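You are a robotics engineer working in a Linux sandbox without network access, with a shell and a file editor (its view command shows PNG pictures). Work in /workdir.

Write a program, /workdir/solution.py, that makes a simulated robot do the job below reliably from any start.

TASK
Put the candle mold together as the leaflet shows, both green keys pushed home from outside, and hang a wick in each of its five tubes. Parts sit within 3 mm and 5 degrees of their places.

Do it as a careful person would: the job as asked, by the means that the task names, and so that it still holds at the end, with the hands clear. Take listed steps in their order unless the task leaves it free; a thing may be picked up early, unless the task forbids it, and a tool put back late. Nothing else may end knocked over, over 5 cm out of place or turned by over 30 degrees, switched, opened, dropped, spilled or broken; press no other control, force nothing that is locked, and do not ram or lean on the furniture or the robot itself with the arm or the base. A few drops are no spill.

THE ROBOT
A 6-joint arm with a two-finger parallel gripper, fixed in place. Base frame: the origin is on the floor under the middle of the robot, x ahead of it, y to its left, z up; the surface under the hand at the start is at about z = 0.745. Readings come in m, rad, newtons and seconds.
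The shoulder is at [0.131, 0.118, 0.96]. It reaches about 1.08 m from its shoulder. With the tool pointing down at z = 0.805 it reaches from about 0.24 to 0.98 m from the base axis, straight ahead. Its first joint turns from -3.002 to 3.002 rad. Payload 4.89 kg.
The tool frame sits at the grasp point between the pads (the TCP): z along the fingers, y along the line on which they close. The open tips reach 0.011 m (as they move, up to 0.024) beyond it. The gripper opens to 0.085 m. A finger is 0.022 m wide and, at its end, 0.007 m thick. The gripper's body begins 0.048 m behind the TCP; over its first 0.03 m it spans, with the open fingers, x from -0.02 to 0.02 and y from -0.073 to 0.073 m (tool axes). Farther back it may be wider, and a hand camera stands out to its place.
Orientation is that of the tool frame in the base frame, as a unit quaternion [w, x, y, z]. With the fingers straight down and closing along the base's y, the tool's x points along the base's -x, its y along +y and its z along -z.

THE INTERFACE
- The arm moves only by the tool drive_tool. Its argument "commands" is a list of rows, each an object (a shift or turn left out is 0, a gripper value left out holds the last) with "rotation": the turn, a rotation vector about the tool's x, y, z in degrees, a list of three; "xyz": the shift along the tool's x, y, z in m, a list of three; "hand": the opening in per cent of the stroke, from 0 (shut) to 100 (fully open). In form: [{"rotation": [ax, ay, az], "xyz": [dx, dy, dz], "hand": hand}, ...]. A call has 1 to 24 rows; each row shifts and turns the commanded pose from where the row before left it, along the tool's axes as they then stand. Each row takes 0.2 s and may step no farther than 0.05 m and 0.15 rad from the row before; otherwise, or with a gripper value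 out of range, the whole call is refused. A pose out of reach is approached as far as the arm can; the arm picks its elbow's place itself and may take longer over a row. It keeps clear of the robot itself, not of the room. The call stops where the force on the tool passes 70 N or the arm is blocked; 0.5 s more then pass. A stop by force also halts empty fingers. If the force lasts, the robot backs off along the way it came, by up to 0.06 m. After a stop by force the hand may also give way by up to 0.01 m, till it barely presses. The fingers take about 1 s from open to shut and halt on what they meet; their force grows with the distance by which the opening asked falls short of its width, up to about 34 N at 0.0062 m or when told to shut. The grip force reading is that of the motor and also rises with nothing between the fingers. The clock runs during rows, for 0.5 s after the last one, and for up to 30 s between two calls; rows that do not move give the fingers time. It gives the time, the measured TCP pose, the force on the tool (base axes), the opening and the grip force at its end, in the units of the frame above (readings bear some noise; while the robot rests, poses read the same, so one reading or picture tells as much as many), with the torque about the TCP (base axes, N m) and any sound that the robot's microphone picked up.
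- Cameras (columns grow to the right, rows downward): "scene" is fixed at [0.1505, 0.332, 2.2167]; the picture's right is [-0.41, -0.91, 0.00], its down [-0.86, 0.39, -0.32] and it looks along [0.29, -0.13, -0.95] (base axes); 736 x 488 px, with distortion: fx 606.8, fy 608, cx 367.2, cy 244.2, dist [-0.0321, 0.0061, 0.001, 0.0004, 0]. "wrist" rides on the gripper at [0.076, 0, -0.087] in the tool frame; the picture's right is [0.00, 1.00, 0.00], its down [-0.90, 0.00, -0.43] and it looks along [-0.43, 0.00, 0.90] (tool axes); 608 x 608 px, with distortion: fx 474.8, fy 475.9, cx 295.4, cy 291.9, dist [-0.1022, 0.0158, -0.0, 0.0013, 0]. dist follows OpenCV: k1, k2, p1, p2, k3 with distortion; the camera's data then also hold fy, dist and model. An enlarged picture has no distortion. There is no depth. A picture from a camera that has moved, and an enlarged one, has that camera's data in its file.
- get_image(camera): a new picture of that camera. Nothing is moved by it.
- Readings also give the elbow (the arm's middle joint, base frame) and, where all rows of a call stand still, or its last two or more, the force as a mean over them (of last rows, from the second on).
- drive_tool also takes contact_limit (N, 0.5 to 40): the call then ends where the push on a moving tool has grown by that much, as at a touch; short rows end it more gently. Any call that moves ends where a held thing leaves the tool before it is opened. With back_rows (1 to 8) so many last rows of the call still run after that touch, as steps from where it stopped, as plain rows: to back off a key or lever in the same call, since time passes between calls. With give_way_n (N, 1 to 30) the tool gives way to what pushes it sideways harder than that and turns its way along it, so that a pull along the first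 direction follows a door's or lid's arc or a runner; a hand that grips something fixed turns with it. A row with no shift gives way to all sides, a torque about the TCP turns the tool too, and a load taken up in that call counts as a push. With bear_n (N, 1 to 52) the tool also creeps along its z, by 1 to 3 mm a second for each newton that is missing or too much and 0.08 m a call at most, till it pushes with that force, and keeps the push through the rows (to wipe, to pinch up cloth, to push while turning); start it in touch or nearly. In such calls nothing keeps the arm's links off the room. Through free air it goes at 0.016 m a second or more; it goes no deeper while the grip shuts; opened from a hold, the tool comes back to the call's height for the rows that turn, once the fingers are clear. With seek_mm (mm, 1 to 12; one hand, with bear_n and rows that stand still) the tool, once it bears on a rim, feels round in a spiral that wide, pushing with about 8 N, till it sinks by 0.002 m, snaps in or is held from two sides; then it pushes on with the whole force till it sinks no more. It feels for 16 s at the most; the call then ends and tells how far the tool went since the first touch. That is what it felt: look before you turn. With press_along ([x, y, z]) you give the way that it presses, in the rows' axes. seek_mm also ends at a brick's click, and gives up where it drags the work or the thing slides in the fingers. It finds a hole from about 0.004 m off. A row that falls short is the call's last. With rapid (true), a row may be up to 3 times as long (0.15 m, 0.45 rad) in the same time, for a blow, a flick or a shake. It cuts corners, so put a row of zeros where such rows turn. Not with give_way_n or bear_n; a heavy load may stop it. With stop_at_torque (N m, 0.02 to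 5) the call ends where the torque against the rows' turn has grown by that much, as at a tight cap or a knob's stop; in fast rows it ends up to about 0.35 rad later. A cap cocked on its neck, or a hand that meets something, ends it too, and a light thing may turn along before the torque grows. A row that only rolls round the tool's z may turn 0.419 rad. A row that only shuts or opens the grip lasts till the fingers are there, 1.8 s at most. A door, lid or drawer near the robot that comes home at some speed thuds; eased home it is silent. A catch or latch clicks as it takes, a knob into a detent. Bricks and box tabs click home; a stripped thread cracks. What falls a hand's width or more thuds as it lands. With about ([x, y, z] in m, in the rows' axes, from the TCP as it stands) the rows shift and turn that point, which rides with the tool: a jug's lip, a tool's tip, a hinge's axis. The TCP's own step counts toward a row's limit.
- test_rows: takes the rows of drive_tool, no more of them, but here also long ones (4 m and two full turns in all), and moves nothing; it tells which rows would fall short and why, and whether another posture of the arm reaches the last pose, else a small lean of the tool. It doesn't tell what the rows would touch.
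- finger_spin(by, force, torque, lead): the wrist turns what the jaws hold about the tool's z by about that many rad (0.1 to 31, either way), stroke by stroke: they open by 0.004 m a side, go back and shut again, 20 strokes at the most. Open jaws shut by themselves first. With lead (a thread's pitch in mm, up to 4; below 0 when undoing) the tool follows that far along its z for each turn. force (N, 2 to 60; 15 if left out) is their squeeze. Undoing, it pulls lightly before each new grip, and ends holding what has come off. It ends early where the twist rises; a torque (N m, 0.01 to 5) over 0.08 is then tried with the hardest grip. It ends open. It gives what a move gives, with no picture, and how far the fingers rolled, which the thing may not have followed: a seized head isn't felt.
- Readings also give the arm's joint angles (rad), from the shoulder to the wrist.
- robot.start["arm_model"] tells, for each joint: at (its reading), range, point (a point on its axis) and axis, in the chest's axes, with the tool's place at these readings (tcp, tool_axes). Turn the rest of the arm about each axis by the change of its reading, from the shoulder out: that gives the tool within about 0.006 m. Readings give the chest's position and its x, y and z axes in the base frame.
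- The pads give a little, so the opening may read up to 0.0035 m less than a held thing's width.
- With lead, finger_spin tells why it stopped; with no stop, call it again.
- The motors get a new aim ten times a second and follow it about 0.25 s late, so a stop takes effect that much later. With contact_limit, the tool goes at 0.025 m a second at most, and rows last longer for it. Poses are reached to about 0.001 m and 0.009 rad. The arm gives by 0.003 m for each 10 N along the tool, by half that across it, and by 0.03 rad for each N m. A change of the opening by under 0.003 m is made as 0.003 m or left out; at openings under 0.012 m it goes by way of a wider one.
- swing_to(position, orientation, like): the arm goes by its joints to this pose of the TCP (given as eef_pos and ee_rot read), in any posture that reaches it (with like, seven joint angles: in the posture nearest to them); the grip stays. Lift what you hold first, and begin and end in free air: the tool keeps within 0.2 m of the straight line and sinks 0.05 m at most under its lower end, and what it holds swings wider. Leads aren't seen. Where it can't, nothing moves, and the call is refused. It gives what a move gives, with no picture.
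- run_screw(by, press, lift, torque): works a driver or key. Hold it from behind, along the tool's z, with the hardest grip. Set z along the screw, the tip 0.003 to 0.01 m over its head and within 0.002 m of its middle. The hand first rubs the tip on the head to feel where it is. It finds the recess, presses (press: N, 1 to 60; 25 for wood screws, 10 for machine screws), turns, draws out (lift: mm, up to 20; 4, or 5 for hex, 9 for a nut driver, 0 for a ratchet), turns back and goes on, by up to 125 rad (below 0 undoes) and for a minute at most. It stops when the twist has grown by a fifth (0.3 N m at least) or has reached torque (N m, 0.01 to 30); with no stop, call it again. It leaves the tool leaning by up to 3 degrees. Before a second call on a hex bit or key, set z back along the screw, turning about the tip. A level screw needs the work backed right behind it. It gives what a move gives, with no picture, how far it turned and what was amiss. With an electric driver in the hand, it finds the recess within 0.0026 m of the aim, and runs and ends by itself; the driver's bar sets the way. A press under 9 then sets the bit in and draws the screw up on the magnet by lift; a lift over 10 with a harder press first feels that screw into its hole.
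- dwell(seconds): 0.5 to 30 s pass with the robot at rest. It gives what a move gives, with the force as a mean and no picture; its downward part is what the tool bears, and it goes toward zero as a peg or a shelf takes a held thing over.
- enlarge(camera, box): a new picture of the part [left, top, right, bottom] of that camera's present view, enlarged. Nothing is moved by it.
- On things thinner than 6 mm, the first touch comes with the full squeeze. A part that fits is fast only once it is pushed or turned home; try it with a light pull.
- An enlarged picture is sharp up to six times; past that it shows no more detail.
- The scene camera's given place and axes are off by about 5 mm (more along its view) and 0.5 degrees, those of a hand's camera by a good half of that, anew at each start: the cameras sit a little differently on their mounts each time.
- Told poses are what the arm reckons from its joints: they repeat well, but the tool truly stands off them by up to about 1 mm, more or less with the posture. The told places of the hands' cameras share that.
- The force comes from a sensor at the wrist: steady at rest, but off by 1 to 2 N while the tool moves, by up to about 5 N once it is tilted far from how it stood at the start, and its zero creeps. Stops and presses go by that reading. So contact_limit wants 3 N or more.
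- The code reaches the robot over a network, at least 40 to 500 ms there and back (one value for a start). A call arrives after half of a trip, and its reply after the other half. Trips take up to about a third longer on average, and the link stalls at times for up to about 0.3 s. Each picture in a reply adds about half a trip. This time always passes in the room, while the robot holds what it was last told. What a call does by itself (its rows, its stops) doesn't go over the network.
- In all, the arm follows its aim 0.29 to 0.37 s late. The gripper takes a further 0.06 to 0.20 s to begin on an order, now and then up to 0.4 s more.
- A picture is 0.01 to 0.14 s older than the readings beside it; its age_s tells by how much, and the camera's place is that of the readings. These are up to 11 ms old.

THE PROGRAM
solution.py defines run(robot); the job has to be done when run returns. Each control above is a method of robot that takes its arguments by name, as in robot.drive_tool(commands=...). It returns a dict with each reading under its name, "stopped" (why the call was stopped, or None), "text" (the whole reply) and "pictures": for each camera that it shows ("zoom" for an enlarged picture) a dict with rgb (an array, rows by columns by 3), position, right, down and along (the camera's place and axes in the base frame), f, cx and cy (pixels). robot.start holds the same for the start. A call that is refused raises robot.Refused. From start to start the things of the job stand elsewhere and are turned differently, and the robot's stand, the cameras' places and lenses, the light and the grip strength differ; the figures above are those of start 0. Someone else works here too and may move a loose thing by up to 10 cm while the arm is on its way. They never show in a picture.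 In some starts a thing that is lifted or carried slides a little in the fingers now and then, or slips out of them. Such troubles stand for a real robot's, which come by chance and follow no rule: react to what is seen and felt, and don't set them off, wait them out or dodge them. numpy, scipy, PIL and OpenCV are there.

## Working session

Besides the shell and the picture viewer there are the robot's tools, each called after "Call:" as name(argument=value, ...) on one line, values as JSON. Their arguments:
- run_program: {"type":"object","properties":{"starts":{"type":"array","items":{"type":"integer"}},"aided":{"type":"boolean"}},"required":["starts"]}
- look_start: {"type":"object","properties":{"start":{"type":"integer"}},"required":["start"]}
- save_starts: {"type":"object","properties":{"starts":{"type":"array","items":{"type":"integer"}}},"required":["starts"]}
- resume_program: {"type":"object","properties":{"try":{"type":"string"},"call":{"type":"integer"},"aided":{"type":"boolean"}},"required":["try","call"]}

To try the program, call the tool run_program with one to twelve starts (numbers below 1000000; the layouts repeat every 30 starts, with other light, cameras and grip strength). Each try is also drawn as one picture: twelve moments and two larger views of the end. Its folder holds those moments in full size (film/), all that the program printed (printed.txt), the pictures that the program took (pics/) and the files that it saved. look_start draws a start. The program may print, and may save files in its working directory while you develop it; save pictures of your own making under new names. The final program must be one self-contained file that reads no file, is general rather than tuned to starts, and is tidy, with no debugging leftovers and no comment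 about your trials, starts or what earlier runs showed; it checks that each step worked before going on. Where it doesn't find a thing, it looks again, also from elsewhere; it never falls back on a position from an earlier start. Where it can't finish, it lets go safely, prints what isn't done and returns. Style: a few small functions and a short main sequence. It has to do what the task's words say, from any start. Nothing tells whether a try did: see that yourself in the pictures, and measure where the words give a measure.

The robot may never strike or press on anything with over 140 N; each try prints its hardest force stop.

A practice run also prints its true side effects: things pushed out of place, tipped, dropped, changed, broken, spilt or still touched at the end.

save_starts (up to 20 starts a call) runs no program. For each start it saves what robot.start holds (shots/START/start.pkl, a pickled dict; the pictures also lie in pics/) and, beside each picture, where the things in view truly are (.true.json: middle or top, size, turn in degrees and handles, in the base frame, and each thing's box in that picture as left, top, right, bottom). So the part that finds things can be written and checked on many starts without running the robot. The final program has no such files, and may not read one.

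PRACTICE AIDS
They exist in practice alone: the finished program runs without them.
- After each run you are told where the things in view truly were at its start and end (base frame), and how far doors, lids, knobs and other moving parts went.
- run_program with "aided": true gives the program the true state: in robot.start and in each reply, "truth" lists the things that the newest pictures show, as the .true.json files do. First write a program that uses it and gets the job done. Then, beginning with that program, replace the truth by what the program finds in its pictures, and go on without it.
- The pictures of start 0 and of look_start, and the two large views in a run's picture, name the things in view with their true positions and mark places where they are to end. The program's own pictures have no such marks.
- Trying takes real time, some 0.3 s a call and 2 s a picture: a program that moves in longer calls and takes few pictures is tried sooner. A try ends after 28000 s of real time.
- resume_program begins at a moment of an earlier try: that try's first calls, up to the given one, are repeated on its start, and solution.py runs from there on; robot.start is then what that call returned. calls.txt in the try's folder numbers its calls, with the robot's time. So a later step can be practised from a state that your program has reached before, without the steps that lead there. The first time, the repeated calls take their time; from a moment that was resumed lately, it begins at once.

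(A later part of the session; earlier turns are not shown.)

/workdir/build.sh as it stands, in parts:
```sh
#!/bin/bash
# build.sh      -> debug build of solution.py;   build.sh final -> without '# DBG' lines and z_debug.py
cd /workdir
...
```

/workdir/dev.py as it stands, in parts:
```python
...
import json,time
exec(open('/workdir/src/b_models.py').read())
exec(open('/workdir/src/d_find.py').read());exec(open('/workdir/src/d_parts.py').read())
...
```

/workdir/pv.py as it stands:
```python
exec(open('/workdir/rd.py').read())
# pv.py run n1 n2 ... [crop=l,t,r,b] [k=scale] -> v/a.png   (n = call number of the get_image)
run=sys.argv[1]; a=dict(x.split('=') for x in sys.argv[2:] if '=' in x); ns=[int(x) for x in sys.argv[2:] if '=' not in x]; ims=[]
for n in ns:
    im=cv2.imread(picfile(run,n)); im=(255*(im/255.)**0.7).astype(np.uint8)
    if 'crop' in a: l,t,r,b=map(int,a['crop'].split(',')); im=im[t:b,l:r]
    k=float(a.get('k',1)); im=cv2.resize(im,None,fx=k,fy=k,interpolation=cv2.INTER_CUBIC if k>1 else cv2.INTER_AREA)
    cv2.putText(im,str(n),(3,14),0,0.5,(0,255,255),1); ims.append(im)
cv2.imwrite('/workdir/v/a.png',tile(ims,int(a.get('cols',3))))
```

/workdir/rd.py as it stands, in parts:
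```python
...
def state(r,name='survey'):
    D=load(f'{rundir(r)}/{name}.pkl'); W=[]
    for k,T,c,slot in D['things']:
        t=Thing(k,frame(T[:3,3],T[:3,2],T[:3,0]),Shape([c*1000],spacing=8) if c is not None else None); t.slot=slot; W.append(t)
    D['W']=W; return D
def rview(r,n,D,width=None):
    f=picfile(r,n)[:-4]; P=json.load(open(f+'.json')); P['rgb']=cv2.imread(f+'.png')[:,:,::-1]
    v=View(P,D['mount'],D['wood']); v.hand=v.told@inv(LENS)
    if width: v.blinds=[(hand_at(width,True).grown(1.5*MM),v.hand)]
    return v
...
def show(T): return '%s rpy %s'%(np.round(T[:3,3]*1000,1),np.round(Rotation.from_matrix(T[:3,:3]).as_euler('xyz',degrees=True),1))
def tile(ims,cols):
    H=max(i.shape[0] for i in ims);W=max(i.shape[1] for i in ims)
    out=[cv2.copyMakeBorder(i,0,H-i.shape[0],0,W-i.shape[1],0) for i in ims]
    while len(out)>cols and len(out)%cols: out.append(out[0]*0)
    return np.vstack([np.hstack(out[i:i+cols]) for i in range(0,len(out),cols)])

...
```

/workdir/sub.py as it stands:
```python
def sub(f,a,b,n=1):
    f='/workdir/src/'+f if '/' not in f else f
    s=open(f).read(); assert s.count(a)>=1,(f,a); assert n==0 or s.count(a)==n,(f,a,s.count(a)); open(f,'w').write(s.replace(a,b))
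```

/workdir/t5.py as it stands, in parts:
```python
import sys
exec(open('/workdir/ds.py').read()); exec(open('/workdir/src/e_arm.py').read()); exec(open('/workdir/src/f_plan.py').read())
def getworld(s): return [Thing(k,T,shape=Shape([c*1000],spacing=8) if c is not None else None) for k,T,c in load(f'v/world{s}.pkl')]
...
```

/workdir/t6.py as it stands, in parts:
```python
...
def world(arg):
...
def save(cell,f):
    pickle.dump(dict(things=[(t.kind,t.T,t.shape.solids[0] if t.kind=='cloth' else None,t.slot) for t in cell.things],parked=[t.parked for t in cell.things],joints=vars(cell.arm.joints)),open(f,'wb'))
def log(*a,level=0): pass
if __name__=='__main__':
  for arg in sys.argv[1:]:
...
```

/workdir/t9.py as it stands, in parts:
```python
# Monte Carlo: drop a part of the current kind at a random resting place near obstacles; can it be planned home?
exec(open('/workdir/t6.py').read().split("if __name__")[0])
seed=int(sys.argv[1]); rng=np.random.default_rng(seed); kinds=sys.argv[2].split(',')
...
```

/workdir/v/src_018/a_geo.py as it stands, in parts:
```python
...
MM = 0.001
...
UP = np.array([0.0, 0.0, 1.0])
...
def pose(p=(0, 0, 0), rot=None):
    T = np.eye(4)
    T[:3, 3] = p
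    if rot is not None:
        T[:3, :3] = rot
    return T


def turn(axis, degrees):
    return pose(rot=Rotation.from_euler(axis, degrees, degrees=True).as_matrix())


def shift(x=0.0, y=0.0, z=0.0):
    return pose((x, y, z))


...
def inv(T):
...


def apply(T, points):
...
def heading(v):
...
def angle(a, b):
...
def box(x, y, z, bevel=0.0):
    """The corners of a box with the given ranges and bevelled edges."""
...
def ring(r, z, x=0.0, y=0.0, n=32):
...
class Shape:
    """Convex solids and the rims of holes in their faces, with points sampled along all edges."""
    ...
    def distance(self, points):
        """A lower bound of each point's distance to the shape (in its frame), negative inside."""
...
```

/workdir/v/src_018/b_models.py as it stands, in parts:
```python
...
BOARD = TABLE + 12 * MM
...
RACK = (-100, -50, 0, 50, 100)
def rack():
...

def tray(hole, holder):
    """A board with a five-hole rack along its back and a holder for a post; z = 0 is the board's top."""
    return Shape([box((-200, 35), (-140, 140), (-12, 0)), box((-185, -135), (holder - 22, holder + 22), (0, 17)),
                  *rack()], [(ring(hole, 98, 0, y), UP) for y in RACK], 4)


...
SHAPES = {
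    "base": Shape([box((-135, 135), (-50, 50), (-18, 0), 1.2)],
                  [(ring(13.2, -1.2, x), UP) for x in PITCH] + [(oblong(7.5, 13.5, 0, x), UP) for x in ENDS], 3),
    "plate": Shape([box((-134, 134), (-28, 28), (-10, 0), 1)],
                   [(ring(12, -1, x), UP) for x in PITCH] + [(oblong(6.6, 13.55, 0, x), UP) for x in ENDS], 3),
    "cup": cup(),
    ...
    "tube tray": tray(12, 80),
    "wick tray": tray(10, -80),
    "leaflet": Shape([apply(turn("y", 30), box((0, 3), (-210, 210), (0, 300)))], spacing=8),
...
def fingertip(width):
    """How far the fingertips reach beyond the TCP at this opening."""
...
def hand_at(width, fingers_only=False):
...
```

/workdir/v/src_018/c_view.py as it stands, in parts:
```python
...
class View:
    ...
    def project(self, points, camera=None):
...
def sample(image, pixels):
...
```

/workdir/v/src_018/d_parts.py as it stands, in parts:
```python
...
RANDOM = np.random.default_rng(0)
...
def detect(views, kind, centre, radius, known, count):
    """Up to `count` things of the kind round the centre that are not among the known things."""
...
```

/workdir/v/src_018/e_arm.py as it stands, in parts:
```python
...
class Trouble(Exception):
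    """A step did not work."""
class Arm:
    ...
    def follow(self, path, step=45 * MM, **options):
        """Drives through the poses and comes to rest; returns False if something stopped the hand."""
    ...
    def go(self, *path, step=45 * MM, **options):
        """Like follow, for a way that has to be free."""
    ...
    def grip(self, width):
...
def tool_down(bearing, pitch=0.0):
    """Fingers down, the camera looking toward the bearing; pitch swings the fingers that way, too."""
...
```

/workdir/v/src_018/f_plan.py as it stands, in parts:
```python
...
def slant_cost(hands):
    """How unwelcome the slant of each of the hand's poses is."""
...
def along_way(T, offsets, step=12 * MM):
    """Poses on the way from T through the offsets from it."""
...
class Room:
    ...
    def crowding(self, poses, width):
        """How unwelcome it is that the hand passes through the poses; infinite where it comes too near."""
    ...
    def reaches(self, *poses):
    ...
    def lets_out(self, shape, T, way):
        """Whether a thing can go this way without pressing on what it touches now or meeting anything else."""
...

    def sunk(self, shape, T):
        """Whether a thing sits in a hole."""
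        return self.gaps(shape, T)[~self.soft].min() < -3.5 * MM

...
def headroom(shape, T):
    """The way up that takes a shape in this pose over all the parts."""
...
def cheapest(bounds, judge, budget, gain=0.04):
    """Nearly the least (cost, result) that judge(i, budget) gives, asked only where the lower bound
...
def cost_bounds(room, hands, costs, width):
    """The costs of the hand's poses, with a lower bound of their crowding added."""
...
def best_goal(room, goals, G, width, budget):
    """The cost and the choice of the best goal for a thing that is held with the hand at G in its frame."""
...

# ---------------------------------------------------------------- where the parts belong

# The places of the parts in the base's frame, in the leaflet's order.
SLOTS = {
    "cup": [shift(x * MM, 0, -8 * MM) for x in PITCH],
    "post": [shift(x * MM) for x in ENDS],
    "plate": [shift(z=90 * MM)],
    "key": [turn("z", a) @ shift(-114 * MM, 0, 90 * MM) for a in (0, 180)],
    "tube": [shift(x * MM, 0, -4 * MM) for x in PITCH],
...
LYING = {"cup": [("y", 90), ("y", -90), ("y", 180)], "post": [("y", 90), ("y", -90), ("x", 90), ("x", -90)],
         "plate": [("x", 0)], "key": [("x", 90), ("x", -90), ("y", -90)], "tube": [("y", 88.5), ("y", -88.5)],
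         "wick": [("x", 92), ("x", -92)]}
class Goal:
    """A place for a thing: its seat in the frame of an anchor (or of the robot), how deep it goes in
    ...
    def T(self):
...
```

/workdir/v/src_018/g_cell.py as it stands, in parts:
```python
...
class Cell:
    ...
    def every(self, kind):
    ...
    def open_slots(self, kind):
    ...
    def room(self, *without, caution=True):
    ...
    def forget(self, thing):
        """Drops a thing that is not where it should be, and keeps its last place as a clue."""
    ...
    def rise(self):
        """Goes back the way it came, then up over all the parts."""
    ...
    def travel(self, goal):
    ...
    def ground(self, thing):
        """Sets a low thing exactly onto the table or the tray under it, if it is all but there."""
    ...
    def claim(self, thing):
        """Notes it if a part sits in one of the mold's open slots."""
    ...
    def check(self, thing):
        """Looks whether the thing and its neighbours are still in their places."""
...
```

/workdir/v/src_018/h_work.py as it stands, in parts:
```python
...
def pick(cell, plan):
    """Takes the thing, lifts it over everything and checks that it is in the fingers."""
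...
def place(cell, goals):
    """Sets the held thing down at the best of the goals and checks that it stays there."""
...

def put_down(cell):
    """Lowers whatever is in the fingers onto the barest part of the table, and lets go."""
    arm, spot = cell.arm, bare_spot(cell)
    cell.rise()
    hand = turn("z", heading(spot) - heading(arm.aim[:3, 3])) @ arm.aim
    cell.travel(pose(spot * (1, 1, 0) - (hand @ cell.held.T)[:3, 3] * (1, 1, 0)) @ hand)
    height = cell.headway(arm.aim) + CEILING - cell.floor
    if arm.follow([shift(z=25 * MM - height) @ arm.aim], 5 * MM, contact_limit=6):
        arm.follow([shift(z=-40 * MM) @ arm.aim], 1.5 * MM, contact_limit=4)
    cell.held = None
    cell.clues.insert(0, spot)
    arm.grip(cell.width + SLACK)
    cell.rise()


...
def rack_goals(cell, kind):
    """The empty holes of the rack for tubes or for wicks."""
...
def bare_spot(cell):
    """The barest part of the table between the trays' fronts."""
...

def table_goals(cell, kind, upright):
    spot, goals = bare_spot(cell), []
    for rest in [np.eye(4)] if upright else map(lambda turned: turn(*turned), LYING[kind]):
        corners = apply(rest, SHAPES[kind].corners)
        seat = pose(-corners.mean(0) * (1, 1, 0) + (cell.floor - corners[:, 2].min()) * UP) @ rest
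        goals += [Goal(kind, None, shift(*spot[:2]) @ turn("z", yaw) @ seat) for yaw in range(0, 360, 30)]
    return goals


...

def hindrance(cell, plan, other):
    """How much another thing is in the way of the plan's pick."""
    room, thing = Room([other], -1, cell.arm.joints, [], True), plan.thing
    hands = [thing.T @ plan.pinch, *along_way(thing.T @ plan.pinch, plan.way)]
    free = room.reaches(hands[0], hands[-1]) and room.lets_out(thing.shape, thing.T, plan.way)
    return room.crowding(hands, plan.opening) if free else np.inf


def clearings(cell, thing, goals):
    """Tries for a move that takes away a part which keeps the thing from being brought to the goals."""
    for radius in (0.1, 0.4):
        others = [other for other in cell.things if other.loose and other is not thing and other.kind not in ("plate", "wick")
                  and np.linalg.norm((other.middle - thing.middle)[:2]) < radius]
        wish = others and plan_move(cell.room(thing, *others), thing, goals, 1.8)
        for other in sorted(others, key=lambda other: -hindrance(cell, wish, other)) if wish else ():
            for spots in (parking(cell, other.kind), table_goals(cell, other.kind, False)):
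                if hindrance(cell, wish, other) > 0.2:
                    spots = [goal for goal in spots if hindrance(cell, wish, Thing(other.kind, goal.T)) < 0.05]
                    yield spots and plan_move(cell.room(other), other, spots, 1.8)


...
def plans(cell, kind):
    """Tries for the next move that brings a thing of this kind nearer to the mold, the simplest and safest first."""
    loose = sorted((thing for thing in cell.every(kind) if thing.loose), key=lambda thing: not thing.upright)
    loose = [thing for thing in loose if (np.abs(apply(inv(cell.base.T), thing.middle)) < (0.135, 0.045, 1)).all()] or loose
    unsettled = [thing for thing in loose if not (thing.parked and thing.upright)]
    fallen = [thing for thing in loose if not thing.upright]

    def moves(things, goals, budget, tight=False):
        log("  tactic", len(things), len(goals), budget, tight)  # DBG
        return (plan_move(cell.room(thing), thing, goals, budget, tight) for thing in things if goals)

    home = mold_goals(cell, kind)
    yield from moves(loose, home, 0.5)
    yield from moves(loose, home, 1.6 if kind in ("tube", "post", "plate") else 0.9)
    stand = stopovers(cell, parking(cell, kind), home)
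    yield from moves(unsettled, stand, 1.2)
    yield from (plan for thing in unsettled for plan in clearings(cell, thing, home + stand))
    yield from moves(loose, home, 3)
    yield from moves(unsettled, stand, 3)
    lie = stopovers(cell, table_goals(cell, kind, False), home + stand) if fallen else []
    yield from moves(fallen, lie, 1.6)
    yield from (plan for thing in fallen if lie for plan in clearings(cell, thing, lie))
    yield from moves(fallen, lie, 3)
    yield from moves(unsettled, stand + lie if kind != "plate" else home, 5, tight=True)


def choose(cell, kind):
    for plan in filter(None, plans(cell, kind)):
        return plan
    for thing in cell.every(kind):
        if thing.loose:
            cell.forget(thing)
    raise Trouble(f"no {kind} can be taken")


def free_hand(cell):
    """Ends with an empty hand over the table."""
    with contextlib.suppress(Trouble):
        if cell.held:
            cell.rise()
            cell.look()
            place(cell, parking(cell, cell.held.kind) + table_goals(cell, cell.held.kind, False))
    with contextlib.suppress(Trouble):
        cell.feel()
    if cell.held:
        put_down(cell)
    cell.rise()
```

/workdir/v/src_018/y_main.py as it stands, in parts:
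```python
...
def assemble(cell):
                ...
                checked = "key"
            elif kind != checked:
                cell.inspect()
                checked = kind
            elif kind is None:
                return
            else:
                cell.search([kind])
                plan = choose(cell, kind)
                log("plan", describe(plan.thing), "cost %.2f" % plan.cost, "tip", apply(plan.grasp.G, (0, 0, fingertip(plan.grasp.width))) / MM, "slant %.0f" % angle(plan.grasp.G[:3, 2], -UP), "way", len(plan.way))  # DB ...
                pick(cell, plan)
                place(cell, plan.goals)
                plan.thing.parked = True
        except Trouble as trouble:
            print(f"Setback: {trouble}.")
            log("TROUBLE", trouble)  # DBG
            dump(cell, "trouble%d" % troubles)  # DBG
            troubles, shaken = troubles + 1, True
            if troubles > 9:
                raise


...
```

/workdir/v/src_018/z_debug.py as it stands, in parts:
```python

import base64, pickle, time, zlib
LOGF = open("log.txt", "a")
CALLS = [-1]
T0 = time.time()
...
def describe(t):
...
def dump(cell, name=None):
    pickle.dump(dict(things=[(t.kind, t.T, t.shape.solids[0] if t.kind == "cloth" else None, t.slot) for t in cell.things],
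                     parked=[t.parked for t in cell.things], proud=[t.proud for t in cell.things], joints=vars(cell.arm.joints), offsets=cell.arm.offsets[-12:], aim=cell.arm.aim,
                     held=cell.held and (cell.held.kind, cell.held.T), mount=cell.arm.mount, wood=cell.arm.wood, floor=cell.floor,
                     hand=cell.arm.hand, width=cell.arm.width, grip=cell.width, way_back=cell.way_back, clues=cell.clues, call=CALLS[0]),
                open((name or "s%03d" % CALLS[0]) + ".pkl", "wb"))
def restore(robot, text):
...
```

```bash
cd /workdir && export OMP_NUM_THREADS=1 OPENBLAS_NUM_THREADS=1; awk '/#245\]/{c=1} c' runs/018_start10/log.txt | grep -v "drive\|tactic" | head -12 | cut -c1-140;  awk '/#288\]/{c=1} c' runs/018_start13/log.txt | head -12 | cut -c1-200; ls runs/018_start10/*.pkl runs/018_start13/*.pkl | tail -70 | xargs -n1 basename | tr '\n' ' '; cat v/o1.txt | grep -v "^ \|Trace" | sed 's/\(cup\|post\|tube\|wick\|key\) -\?0\.[0-9],* *//g' | cut -c1-330
```

```text
TROUBLE the hand was stopped: stopped in row 7: the held thing left the tool; the commanded pose is now the measured one [1040s #245]
search [ 0.6 -0.1  0.8] {'key': 1} [1040s #245]
    look #247
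    look #249
    look #251
    look #253
  found key [747, 5, 752] tilt 90 slot None [1065s #253]
TROUBLE no key can be taken [1165s #253]
search [0.7 0.  0.8] {'key': 1} [1165s #253]
    look #255
    look #257
    look #259
  tactic 2 2 0.5 False [1105s #288]
plan key [588, -363, 767] tilt 0 slot None cost 0.30 tip [-13.7   0.    3.5] slant 0 way 1 [1117s #288]
    grip 26.0 -> 25.6 F [-0.3 -0.6  0.2] 
    drive 15  off [-0.4  0.   0.7] 0.41 F [ 0.3 -1.1  0.1] 
    look #291
  track key [0. 0. 0.] 0.6 deg, score 1.42
    drive 9  off [ 0.  -0.8 -0.4] 0.13 F [ 0.  -0.2  0.4] 
    look #293
  track key [0.4 0.1 0. ] 0.0 deg, score 1.41
    drive 8 {'contact_limit': 6} off [-0.1 -1.3  6. ] 0.14 F [-0.6 -1.3  0.5] stopped in row 8: the force on the tool changed by as much as was aske
    grip 26.0 -> 25.6 F [-0.1 -1.  -0.2] 
TROUBLE the fingers met something on their way to the key [1139s #295]
s118.pkl s140.pkl s144.pkl s163.pkl s184.pkl s188.pkl s212.pkl s216.pkl s235.pkl s245.pkl s253.pkl s261.pkl s269.pkl s277.pkl s285.pkl s293.pkl s301.pkl s309.pkl s317.pkl trouble0.pkl trouble1.pkl trouble2.pkl trouble3.pkl trouble4.pkl trouble5.pkl trouble6.pkl trouble7.pkl trouble8.pkl trouble9.pkl end.pkl s037.pkl s046.pkl s055.pkl s067.pkl s076.pkl s096.pkl s116.pkl s136.pkl s156.pkl s164.pkl s173.pkl s192.pkl s213.pkl s217.pkl s236.pkl s255.pkl s259.pkl s284.pkl s288.pkl s295.pkl s304.pkl s311.pkl s320.pkl s339.pkl s360.pkl s368.pkl s377.pkl s385.pkl s394.pkl s402.pkl trouble0.pkl trouble1.pkl trouble2.pkl trouble3.pkl trouble4.pkl trouble5.pkl trouble6.pkl trouble7.pkl trouble8.pkl trouble9.pkl 0 92s: post~>lie 1.3 s30 w2 (13s), post~ 1.0 s45, plate 1.3 w2, tube~>lie 1.5 s21 w3 (54s), tube~ 1.1 s44, 
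1 281s: post~>lie 1.1, post~ 1.1 s30, plate 1.4, key>stand 0.3 (28s), key~>lie 1.6 (160s), key~>stand 1.4 s45 (65s), 
2 24s: cup~ 0.4 s27, plate 1.4 w2, tube~ 1.5 s29 w3, 
3 167s: (14s), (10s), (18s), (19s), cup>stand 0.8, plate 1.5 w2, key~>stand 1.3 s45 (48s), (11s), (17s), 
4 141s: (20s), (46s), (23s), cup~>stand 1.0 s45, post~ 1.2 s30, post~ 0.9 s30, plate 1.4 w2, key>stand 0.1 (27s), 
5 153s: (17s), (30s), (12s), (13s), (14s), plate 1.4, (34s), 
FileNotFoundError: [Errno 2] No such file or directory: 'v/world6.pkl'
```

```bash
cd /workdir && export OMP_NUM_THREADS=1 OPENBLAS_NUM_THREADS=1; python3 top.py 018_start10:s253 018_start13:s377 018_start13:s288; cp v/a.png v/b.png; python3 pv.py 018_start10 247 251 k=0.8; cp v/a.png v/c.png;  python3 pv.py 018_start13 293 371 373 k=0.8; python3 -c "
import cv2,numpy as np
ims=[cv2.imread('v/%s.png'%n) for n in 'bca']; W=max(i.shape[1] for i in ims)
cv2.imwrite('v/a.png',np.vstack([cv2.copyMakeBorder(i,0,0,0,W-i.shape[1],0) for i in ims]))"
```

```text
018_start13:s288 key [524, 185, 767] tilt 0 slot None [528.7 186.5 756.5] rpy [  -0.    -0.  -167.3] zmin 12.0
018_start13:s288 key [588, -363, 767] tilt 0 slot None [ 592.4 -361.2  756.5] rpy [  -0.    -0.  -157.6] zmin 12.0
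```

View /workdir/v/a.png

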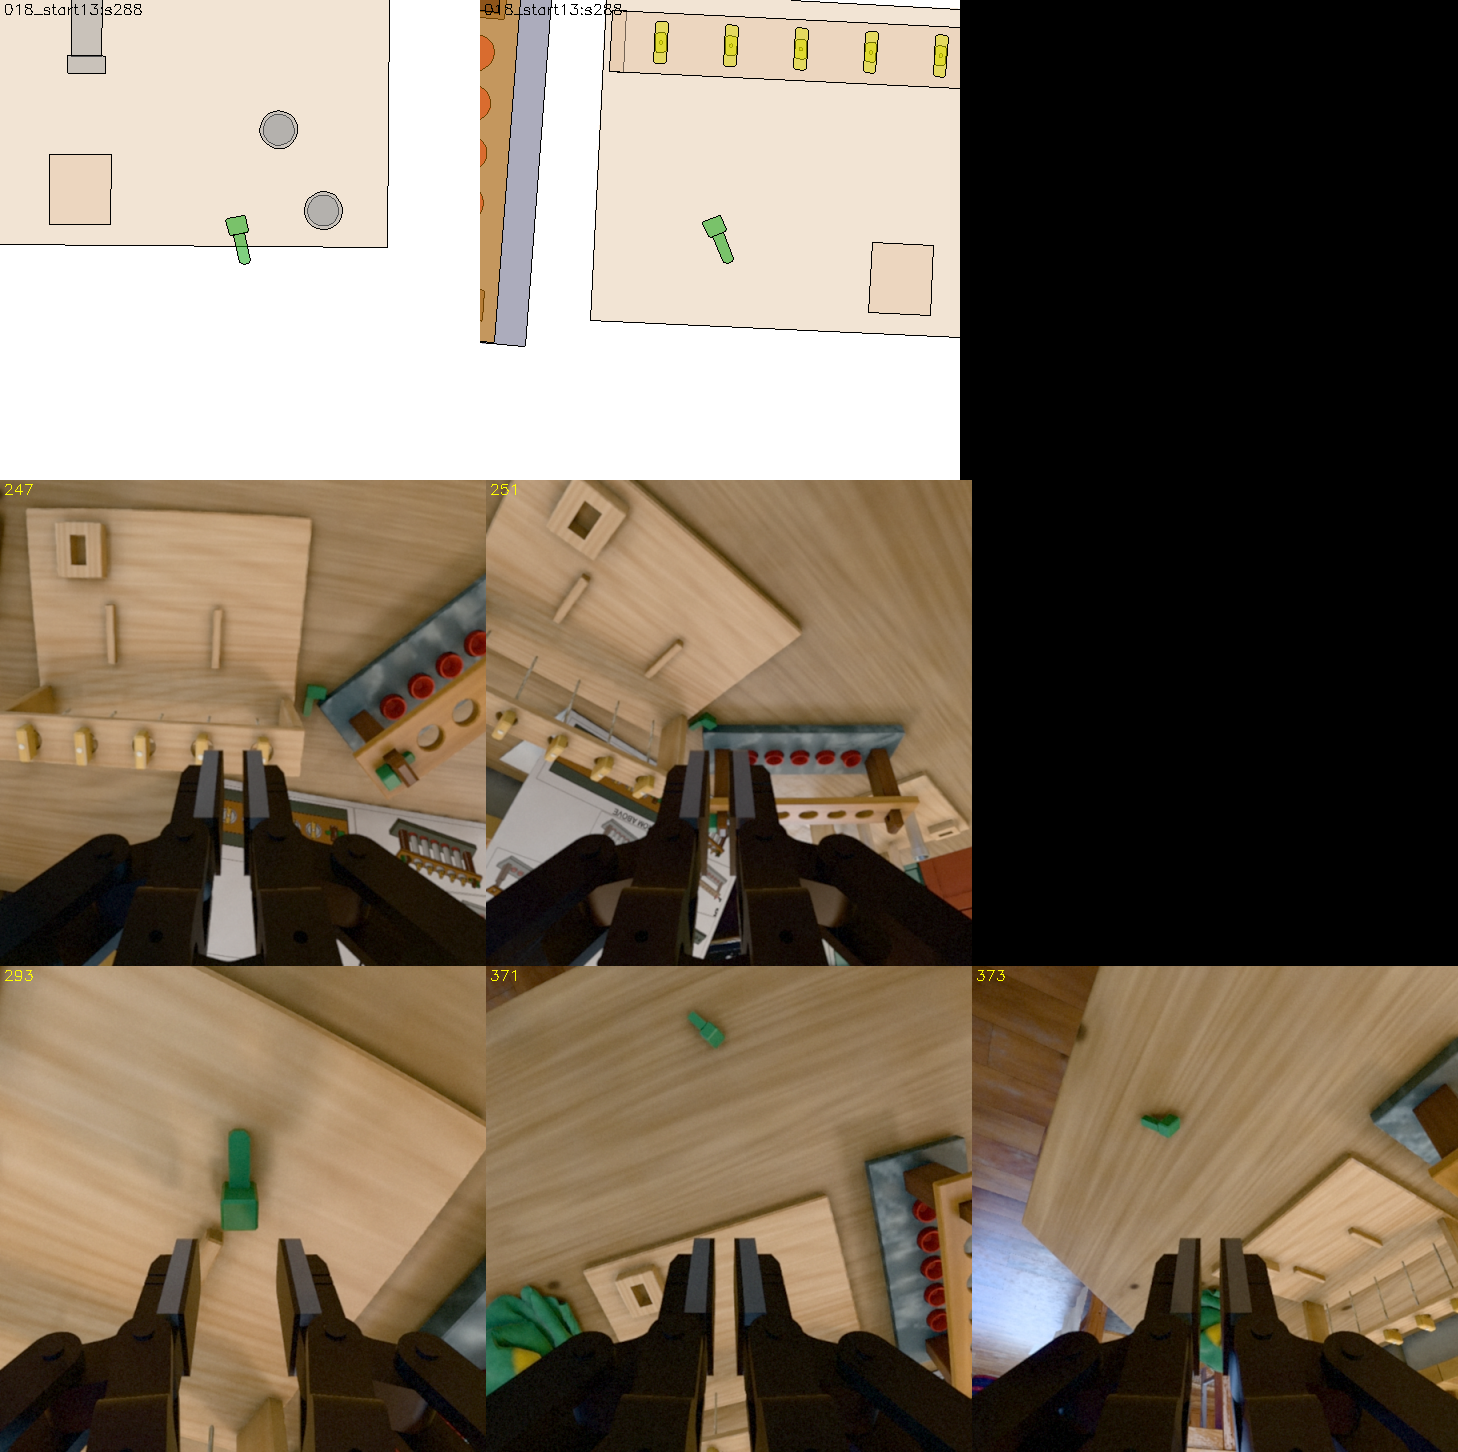

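```bash
cd /workdir && export OMP_NUM_THREADS=1 OPENBLAS_NUM_THREADS=1; cat > x2.py <<'E'
exec(open('/workdir/t6.py').read().split("if __name__")[0])
for r,dump,ns,c,name in (('018_start13','s377',(371,373,375,377),(0.337,-0.33),'k13'),('018_start10','s253',(247,249,251,253),(0.747,0.005),'k10')):
    cell=world(r+':'+dump); D=state(r,dump); views=[rview(r,n,D,0.007) for n in ns]
    for t in detect(views,'key',np.array([*c,BOARD]),0.1,cell.things,1):
        cell.things.append(t); cell.ground(t); print(describe(t),show(t.T),(apply(t.T,t.shape.corners)[:,2].min()-cell.floor)/MM)
    save(cell,f'v/{name}.pkl')
# rails
tray=cell.every('wick tray')[0]; print(show(tray.T))
ims=[]
for v in views:
    g=np.stack(np.meshgrid(np.arange(-130,-30,0.25),np.arange(-90,90,0.25),indexing='ij'),-1)
    P=apply(tray.T,np.concatenate([g,np.full(g.shape[:2]+(1,),10)],-1)*MM)
    im=sample(v.rgb[:,:,::-1].copy(),v.project(P)); 
    for x in range(-130,-30,10): cv2.line(im,(0,(x+130)*4),(12,(x+130)*4),(0,0,255),1); cv2.putText(im,str(x),(12,(x+130)*4+4),0,0.35,(0,0,255),1)
    for y in range(-90,90,10): cv2.line(im,((y+90)*4,0),((y+90)*4,400),(255,0,0),1) if y in(-50,50) else cv2.line(im,((y+90)*4,0),((y+90)*4,12),(0,0,255),1)
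    ims.append(im)
cv2.imwrite('v/a.png',tile(ims,2))
E
python3 x2.py; cat > x1.py <<'E'
exec(open('/workdir/t6.py').read().split("if __name__")[0])
def log(*a,level=0): print(*a, '%.0f'%(time.time()-T0))
cell=world('v:k13')
try: p=choose(cell,'key'); print(p.cost)
except Trouble as e: print(e)
E
python3 x1.py
```

```text
key [337, -330, 751] tilt 150 slot None [ 336.6 -330.5  761.8] rpy [-178.9   30.2 -153.2] 0.0
key [747, 5, 752] tilt 90 slot None [741.8  -4.7 751.8] rpy [-90.    0.   -0.1] 0.0
[ 776.8 -154.3  756.8] rpy [0.  0.  4.9]
  tactic 1 1 0.5 False 0
  tactic 1 1 0.9 False 1
  tactic 1 12 1.2 False 16
  tactic 1 1 3 False 16
  tactic 1 12 3 False 16
  tactic 1 36 1.6 False 32
  tactic 1 36 3 False 32
  tactic 1 48 5 True 33
no key can be taken
```

View /workdir/v/a.png

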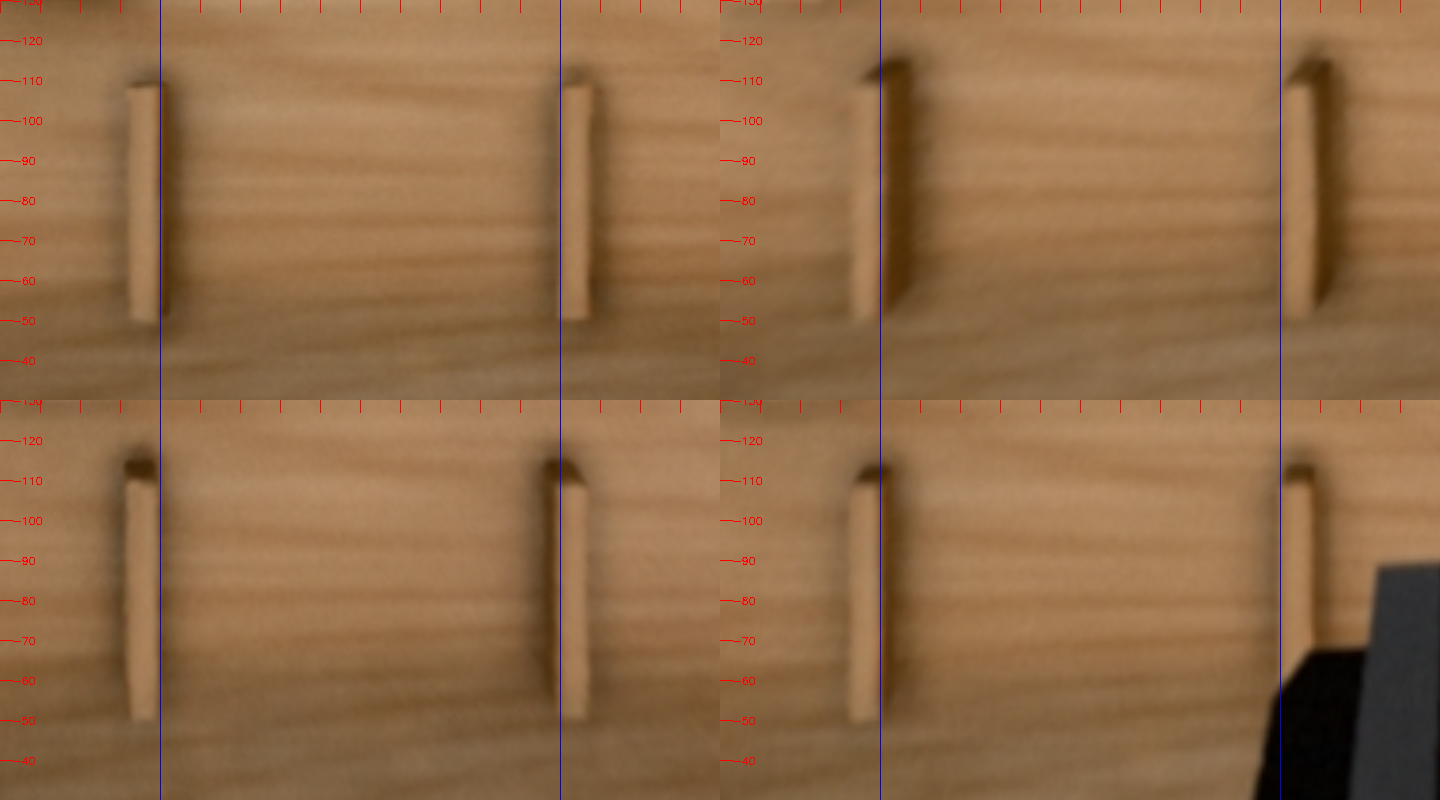

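```bash
cd /workdir && cat t9.py | head -60; python3 - <<'E'
from sub import sub
sub('b_models.py','''def tray(hole, holder):
    """A board with a five-hole rack along its back and a holder for a post; z = 0 is the board's top."""
    return Shape([box((-200, 35), (-140, 140), (-12, 0)), box((-185, -135), (holder - 22, holder + 22), (0, 17)),
                  *rack()], [(ring(hole, 98, 0, y), UP) for y in RACK], 4)''','''def tray(hole, holder, rails=()):
    """A board with a five-hole rack along its back, a holder for a post and maybe rails for the plate;
    z = 0 is the board's top."""
    solids = [box((-200, 35), (-140, 140), (-12, 0)), box((-185, -135), (holder - 22, holder + 22), (0, 17)), *rack()]
    solids += [box((-110, -50), (y - 4, y + 4), (-1, 9.8)) for y in rails]
    return Shape(solids, [(ring(hole, 98, 0, y), UP) for y in RACK], 4)''')
sub('b_models.py','"wick tray": tray(10, -80),','"wick tray": tray(10, -80, (-54, 54)),')
sub('f_plan.py','''

# ---------------------------------------------------------------- where the parts belong
''','''

def plan_drag(room, thing):
    """The hand's pose, its way there and a move, for dragging the thing into the open under the shut
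    fingertips; None if there is no room for that."""
    wire = apply(thing.T, thing.shape.wire)
    top = wire[wire[:, 2] > wire[:, 2].max() - 1.5 * MM].mean(0)
    tips = np.vstack(hand_at(0).solids[0:5:4])
    hands = np.array([tool_down(bearing, pitch) @ turn("z", spin) for bearing, pitch, spin
                      in itertools.product(range(0, 360, 15), range(0, 61, 15), range(0, 360, 90))])
    for hand in hands:
        points = apply(hand, tips)
        hand[:3, 3] = top - points[points[:, 2] < points[:, 2].min() + MM].mean(0)
    slants, lift = slant_cost(hands), headroom(thing.shape, thing.T)
    moves = [move for far in (0.025, 0.05, 0.08) for move in ring(far, 0, n=24)
             if room.openness(top + move) > room.openness(top) and room.lets_out(thing.shape, thing.T, [move])]
    for move in sorted(moves, key=lambda move: -room.openness(top + move))[:12]:

        def judge(i, budget):
            back = -0.08 * hands[i, :3, 2]
            way = [back, back * (1, 1, 0) + lift]
            ends = [hands[i], pose(move) @ hands[i]]
            if not room.reaches(*ends, *(pose(way[1]) @ end for end in ends)):
                return np.inf, None
            poses = [hands[i], *along_way(hands[i], [move]), *along_way(ends[0], way), *along_way(ends[1], way)]
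            return slants[i] + room.crowding(poses, 0), (hands[i], way, move)

        _, choice = cheapest(cost_bounds(room, pose(move) @ hands, cost_bounds(room, hands, slants, 0), 0), judge, 4)
        if choice:
            return choice
    return None


# ---------------------------------------------------------------- where the parts belong
''')
sub('f_plan.py','''    def sunk(self, shape, T):''','''    def openness(self, point):
        """How far a column that rises from the point stands from everything, summed over some heights."""
        heights = np.array([15, 30, 60, 100]) * MM
        column = point + np.outer(heights, UP)
        gaps = np.min([piece.distance(apply(inv(thing.T), column)) for piece, thing in self.items], axis=0)
        return np.minimum(gaps, heights).sum()

    def sunk(self, shape, T):''')
sub('h_work.py','''def put_down(cell):''','''def drag(cell, thing, hand, way, move):
    """Presses the shut fingertips lightly on the thing and drags it along."""
    arm = cell.arm
    arm.grip(0)
    cell.travel(pose(way[1]) @ hand)
    cell.check(thing)
    cell.way_back = [pose(offset) @ hand for offset in way[::-1]]
    arm.go(cell.way_back[1], step=20 * MM)
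    arm.go(shift(z=6 * MM) @ hand, step=5 * MM, contact_limit=6)
    cell.forget(thing)
    if not arm.follow([shift(z=-5 * MM) @ hand], MM, contact_limit=3):
        touch = shift(z=arm.hand[2, 3] - hand[2, 3] - 1.5 * MM) @ hand
        arm.go(touch, step=MM)
        log("  pressing", (touch[2, 3] - hand[2, 3]) / MM, arm.force)  # DBG
        arm.follow([pose(move) @ touch], 4 * MM, contact_limit=12)
    arm.go(shift(z=6 * MM) @ arm.aim, step=3 * MM)
    cell.way_back = [pose(offset) @ arm.aim for offset in way[::-1]]
    cell.rise()


def put_down(cell):''')
s=open('src/h_work.py').read()
a=s.index('def table_goals'); b=s.index('def hindrance')
s=s[:a]+'''def table_goals(cell, kind, rests, cost=0.0):
    """Places on the barest part of the table, for each of the rests (turns of the upright thing)."""
    spot, goals = bare_spot(cell), []
    for rest in rests:
        corners = apply(rest, SHAPES[kind].corners)
        seat = pose(-corners.mean(0) * (1, 1, 0) + (cell.floor - corners[:, 2].min()) * UP) @ rest
        goals += [Goal(kind, None, shift(*spot[:2]) @ turn("z", yaw) @ seat, cost) for yaw in range(0, 360, 30)]
    return goals


def lying(cell, kind):
    return table_goals(cell, kind, [turn(*turned) for turned in LYING[kind]])


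def toppling(cell, thing):
    """Places where the thing is let go tipped over, best by far, so that it falls onto another side."""
    now = pose(rot=thing.T[:3, :3])
    bearings = heading(now[:3, np.argmin(np.abs(now[2, :3]))]) + np.arange(0, 360, 90)
    return [goal for tip, cost in ((90, 0), (60, 1), (30, 2), (0, 2.5)) for bearing in bearings for goal
            in table_goals(cell, thing.kind, [turn("x", tip) @ turn("z", -bearing) @ now], cost + RANDOM.uniform(0, 0.5))]


def parking(cell, kind):
    """Places where a thing of this kind is out of the way and easy to take again."""
    return rack_goals(cell, kind) if kind in ("tube", "wick") else table_goals(cell, kind, [np.eye(4)])


'''+s[b:]
a=s.index('def choose'); b=s.index('def free_hand')
s=s[:a]+'''def advance(cell, kind):
    """Brings a thing of this kind a step nearer to the mold."""
    for plan in filter(None, plans(cell, kind)):
        log("plan", describe(plan.thing), "cost %.2f" % plan.cost, "tip", apply(plan.grasp.G, (0, 0, fingertip(plan.grasp.width))) / MM, "slant %.0f" % angle(plan.grasp.G[:3, 2], -UP), "way", len(plan.way))  # DBG
        pick(cell, plan)
        place(cell, plan.goals)
        plan.thing.parked = True
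        return
    loose = [thing for thing in cell.every(kind) if thing.loose]
    for thing in loose:
        choice = (kind in ("cup", "key", "plate") or not thing.upright) and plan_drag(cell.room(thing), thing)
        if choice:
            log("drag", describe(thing), choice[2] / MM, "slant %.0f" % angle(choice[0][:3, 2], -UP))  # DBG
            return drag(cell, thing, *choice)
    for thing in loose:
        cell.forget(thing)
    raise Trouble(f"no {kind} can be taken")


'''+s[b:]
open('src/h_work.py','w').write(s)
sub('h_work.py','table_goals(cell, other.kind, False)','lying(cell, other.kind)')
sub('h_work.py','table_goals(cell, kind, False)','lying(cell, kind)')
sub('h_work.py','table_goals(cell, cell.held.kind, False)','lying(cell, cell.held.kind)')
sub('h_work.py','''else home, 5, tight=True)
''','''else home, 5, tight=True)
    yield from (plan for thing in fallen for plan in moves([thing], toppling(cell, thing), 5))
''')
s=open('src/y_main.py').read()
a=s.index('                plan = choose'); b=s.index('        except Trouble as trouble:\n            print(f"Setback')
s=s[:a]+'                advance(cell, kind)\n'+s[b:]
open('src/y_main.py','w').write(s)
sub('z_debug.py','''open((name or "s%03d" % CALLS[0]) + ".pkl", "wb"))''','''open((name or "s%03d%s" % (CALLS[0], "b" if os.path.exists("s%03d.pkl" % CALLS[0]) else "")) + ".pkl", "wb"))''')
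sub('z_debug.py','import base64,','import os, base64,')
# virtual runner
s=open('t6.py').read()
a=s.index("if __name__")
s=s[:a]+'''def vstep(cell,kind):
    """one ideal step; returns a note or None"""
    t0=time.time(); p=next(filter(None,plans(cell,kind)),None)
    if p is None:
        for t in cell.every(kind):
            c=t.loose and (kind in ("cup","key","plate") or not t.upright) and plan_drag(cell.room(t),t)
            if c:
                t.T=pose(c[2])@t.T
                low=apply(t.T,t.shape.corners)[:,2].min()
                if cell.room(t).gaps(t.shape,t.T).min()>4*MM: t.T=shift(z=cell.floor-low)@t.T
                return 'DRAG %s %s s%.0f (%.0fs)'%(kind,np.round(c[2][:2]/MM),angle(c[0][:3,2],-UP),time.time()-t0)
        return None
    t=p.thing; c,g=best_goal(cell.room(t),p.goals,p.grasp.G,p.grasp.width,6)
    hand=t.T@p.pinch
    note='%s%s%s %.1f'%(t.kind,'' if t.upright else '~','' if g.slot is not None else '>rack' if g.anchor else '>stand' if g.T[2,2]>0.9 else '>lie',p.cost)
    if angle(hand[:3,2],-UP)>20: note+=' s%.0f'%angle(hand[:3,2],-UP)
    if len(p.way)>1: note+=' w%d'%len(p.way)
    if time.time()-t0>10: note+=' (%.0fs)'%(time.time()-t0)
    t.T=shift(z=-g.drop)@g.T; t.parked=True; cell.claim(t)
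    if len(p.goals)==192:
        up=t.T[2,:3]; rs=[np.eye(4)]*(t.kind in('cup','key'))+[turn(*r) for r in LYING[t.kind]]; r=max(rs,key=lambda r:r[2,:3]@up)
        note+=' TOPPLE(%.0f off)'%angle(r[2,:3],up); t.T=table_goals(cell,t.kind,[r])[3].T; t.T=shift(*(g.T-t.T)[:2,3])@t.T
    return note
if __name__=='__main__':
  for arg in sys.argv[1:]:
    cell=world(arg); t00=time.time(); out=[]
    for _ in range(int(os.environ.get('N',45))):
        kind=next((k for k in SLOTS if cell.open_slots(k)),None)
        if kind is None: break
        note=vstep(cell,kind); out.append(note or 'FAIL')
        if not note: save(cell,'v/fail_%s.pkl'%arg.replace(':','_')); break
    print(arg,'%.0fs:'%(time.time()-t00),', '.join(out),flush=True)
'''
open('t6.py','w').write(s)
E
export OMP_NUM_THREADS=1 OPENBLAS_NUM_THREADS=1
(N=4 timeout 550 python3 t6.py v:k13 > v/o1.txt 2>&1 &  N=4 timeout 550 python3 t6.py v:k10 > v/o2.txt 2>&1; wait); cat v/o1.txt v/o2.txt
```

```text
# Monte Carlo: drop a part of the current kind at a random resting place near obstacles; can it be planned home?
exec(open('/workdir/t6.py').read().split("if __name__")[0])
seed=int(sys.argv[1]); rng=np.random.default_rng(seed); kinds=sys.argv[2].split(',')
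dumps=[f for f in glob.glob('runs/016_*/s*.pkl') if 'start22' not in f]
REST={'cup':[('x',0),('x',90),('x',180)],'key':[('x',0),('x',90),('x',-90),('y',-90)],'post':[('y',90),('x',90)],'tube':[('y',88.5)],'wick':[('x',92),('x',-92)],'plate':[('x',0),('x',180)]}
t00=time.time(); n=0
while time.time()-t00<float(sys.argv[3]):
    f=dumps[rng.integers(len(dumps))]; arg=f.split('/')[1]+':'+f.split('/')[2][:-4]; cell=world(arg)
    kind=next((k for k in SLOTS if cell.open_slots(k)),None)
    loose=[t for t in cell.every(kind) if t.loose]
    if kind not in kinds or not loose or any(cell.missing(k) for k in SLOTS) or rng.random()>1/len(SLOTS[kind]): continue
    t=loose[0]; home=t.middle
    for o in loose[1:]: cell.things.remove(o)
    room=cell.room(t)
    for _ in range(500):
        rest=turn('z',rng.uniform(0,360))@turn(*REST[kind][rng.integers(len(REST[kind]))]); u=rng.random()
        p=home*u+cell.base.middle*(1-u)+rng.normal(0,0.09,3); c=apply(rest,t.shape.corners)
        if p[0]<0.4: continue
        for z in (0,0.012,0.018):
            t.T=pose([*(p[:2]-c.mean(0)[:2]),cell.floor+z-c[:,2].min()])@rest
            if room.gaps(t.shape,shift(z=0.001)@t.T).min()>0: break
        else: continue
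        under=[(piece.distance(apply(inv(o.T),np.array([[*t.middle[:2],cell.floor+z-0.002]])))[0]) for piece,o in room.items]
        if z==0 or min(under)<-0.001:
            lf=cell.every('leaflet')
            if lf and apply(inv(lf[0].T),t.middle)[0]>-0.005 and abs(apply(inv(lf[0].T),t.middle)[1])<0.22: continue
            g=room.gaps(t.shape,shift(z=0.001)@t.T)[:-1]
            if ((g>0.0015)&(g<0.02)).any(): break
    t.parked=False; n+=1; name='mc_%d_%d'%(seed,n); save(cell,'v/%s.pkl'%name); out=[]; t0=time.time(); start=describe(t)
    for step in range(6):
        try: p=choose(cell,kind)
        except Trouble: out.append('FAIL'); break
        o=p.thing; c,g=best_goal(cell.room(o),p.goals,p.grasp.G,p.grasp.width,6)
        out.append('%s%s %.1f'%('' if o is t else o.kind,'home' if g.slot is not None else 'rack' if g.anchor else 'stand' if g.T[2,2]>0.9 else 'lie',p.cost))
        o.T=shift(z=-g.drop)@g.T; o.parked=True; cell.claim(o)
        if t.slot is not None: break
    else: out.append('LOOP')
    if t.slot is not None: os.remove('v/%s.pkl'%name)
    print(name,start[:-10],out,'%.0fs'%(time.time()-t0),flush=True)
v:k13 38s: key~>lie 1.0 s45 (34s) TOPPLE(60 off), key 0.4, tube 0.1, tube 0.2
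v:k10 120s: DRAG key [-80.   0.] s30 (57s), key~>lie 0.6 (41s), key~>stand 1.4 s45 (20s), key 0.3
```

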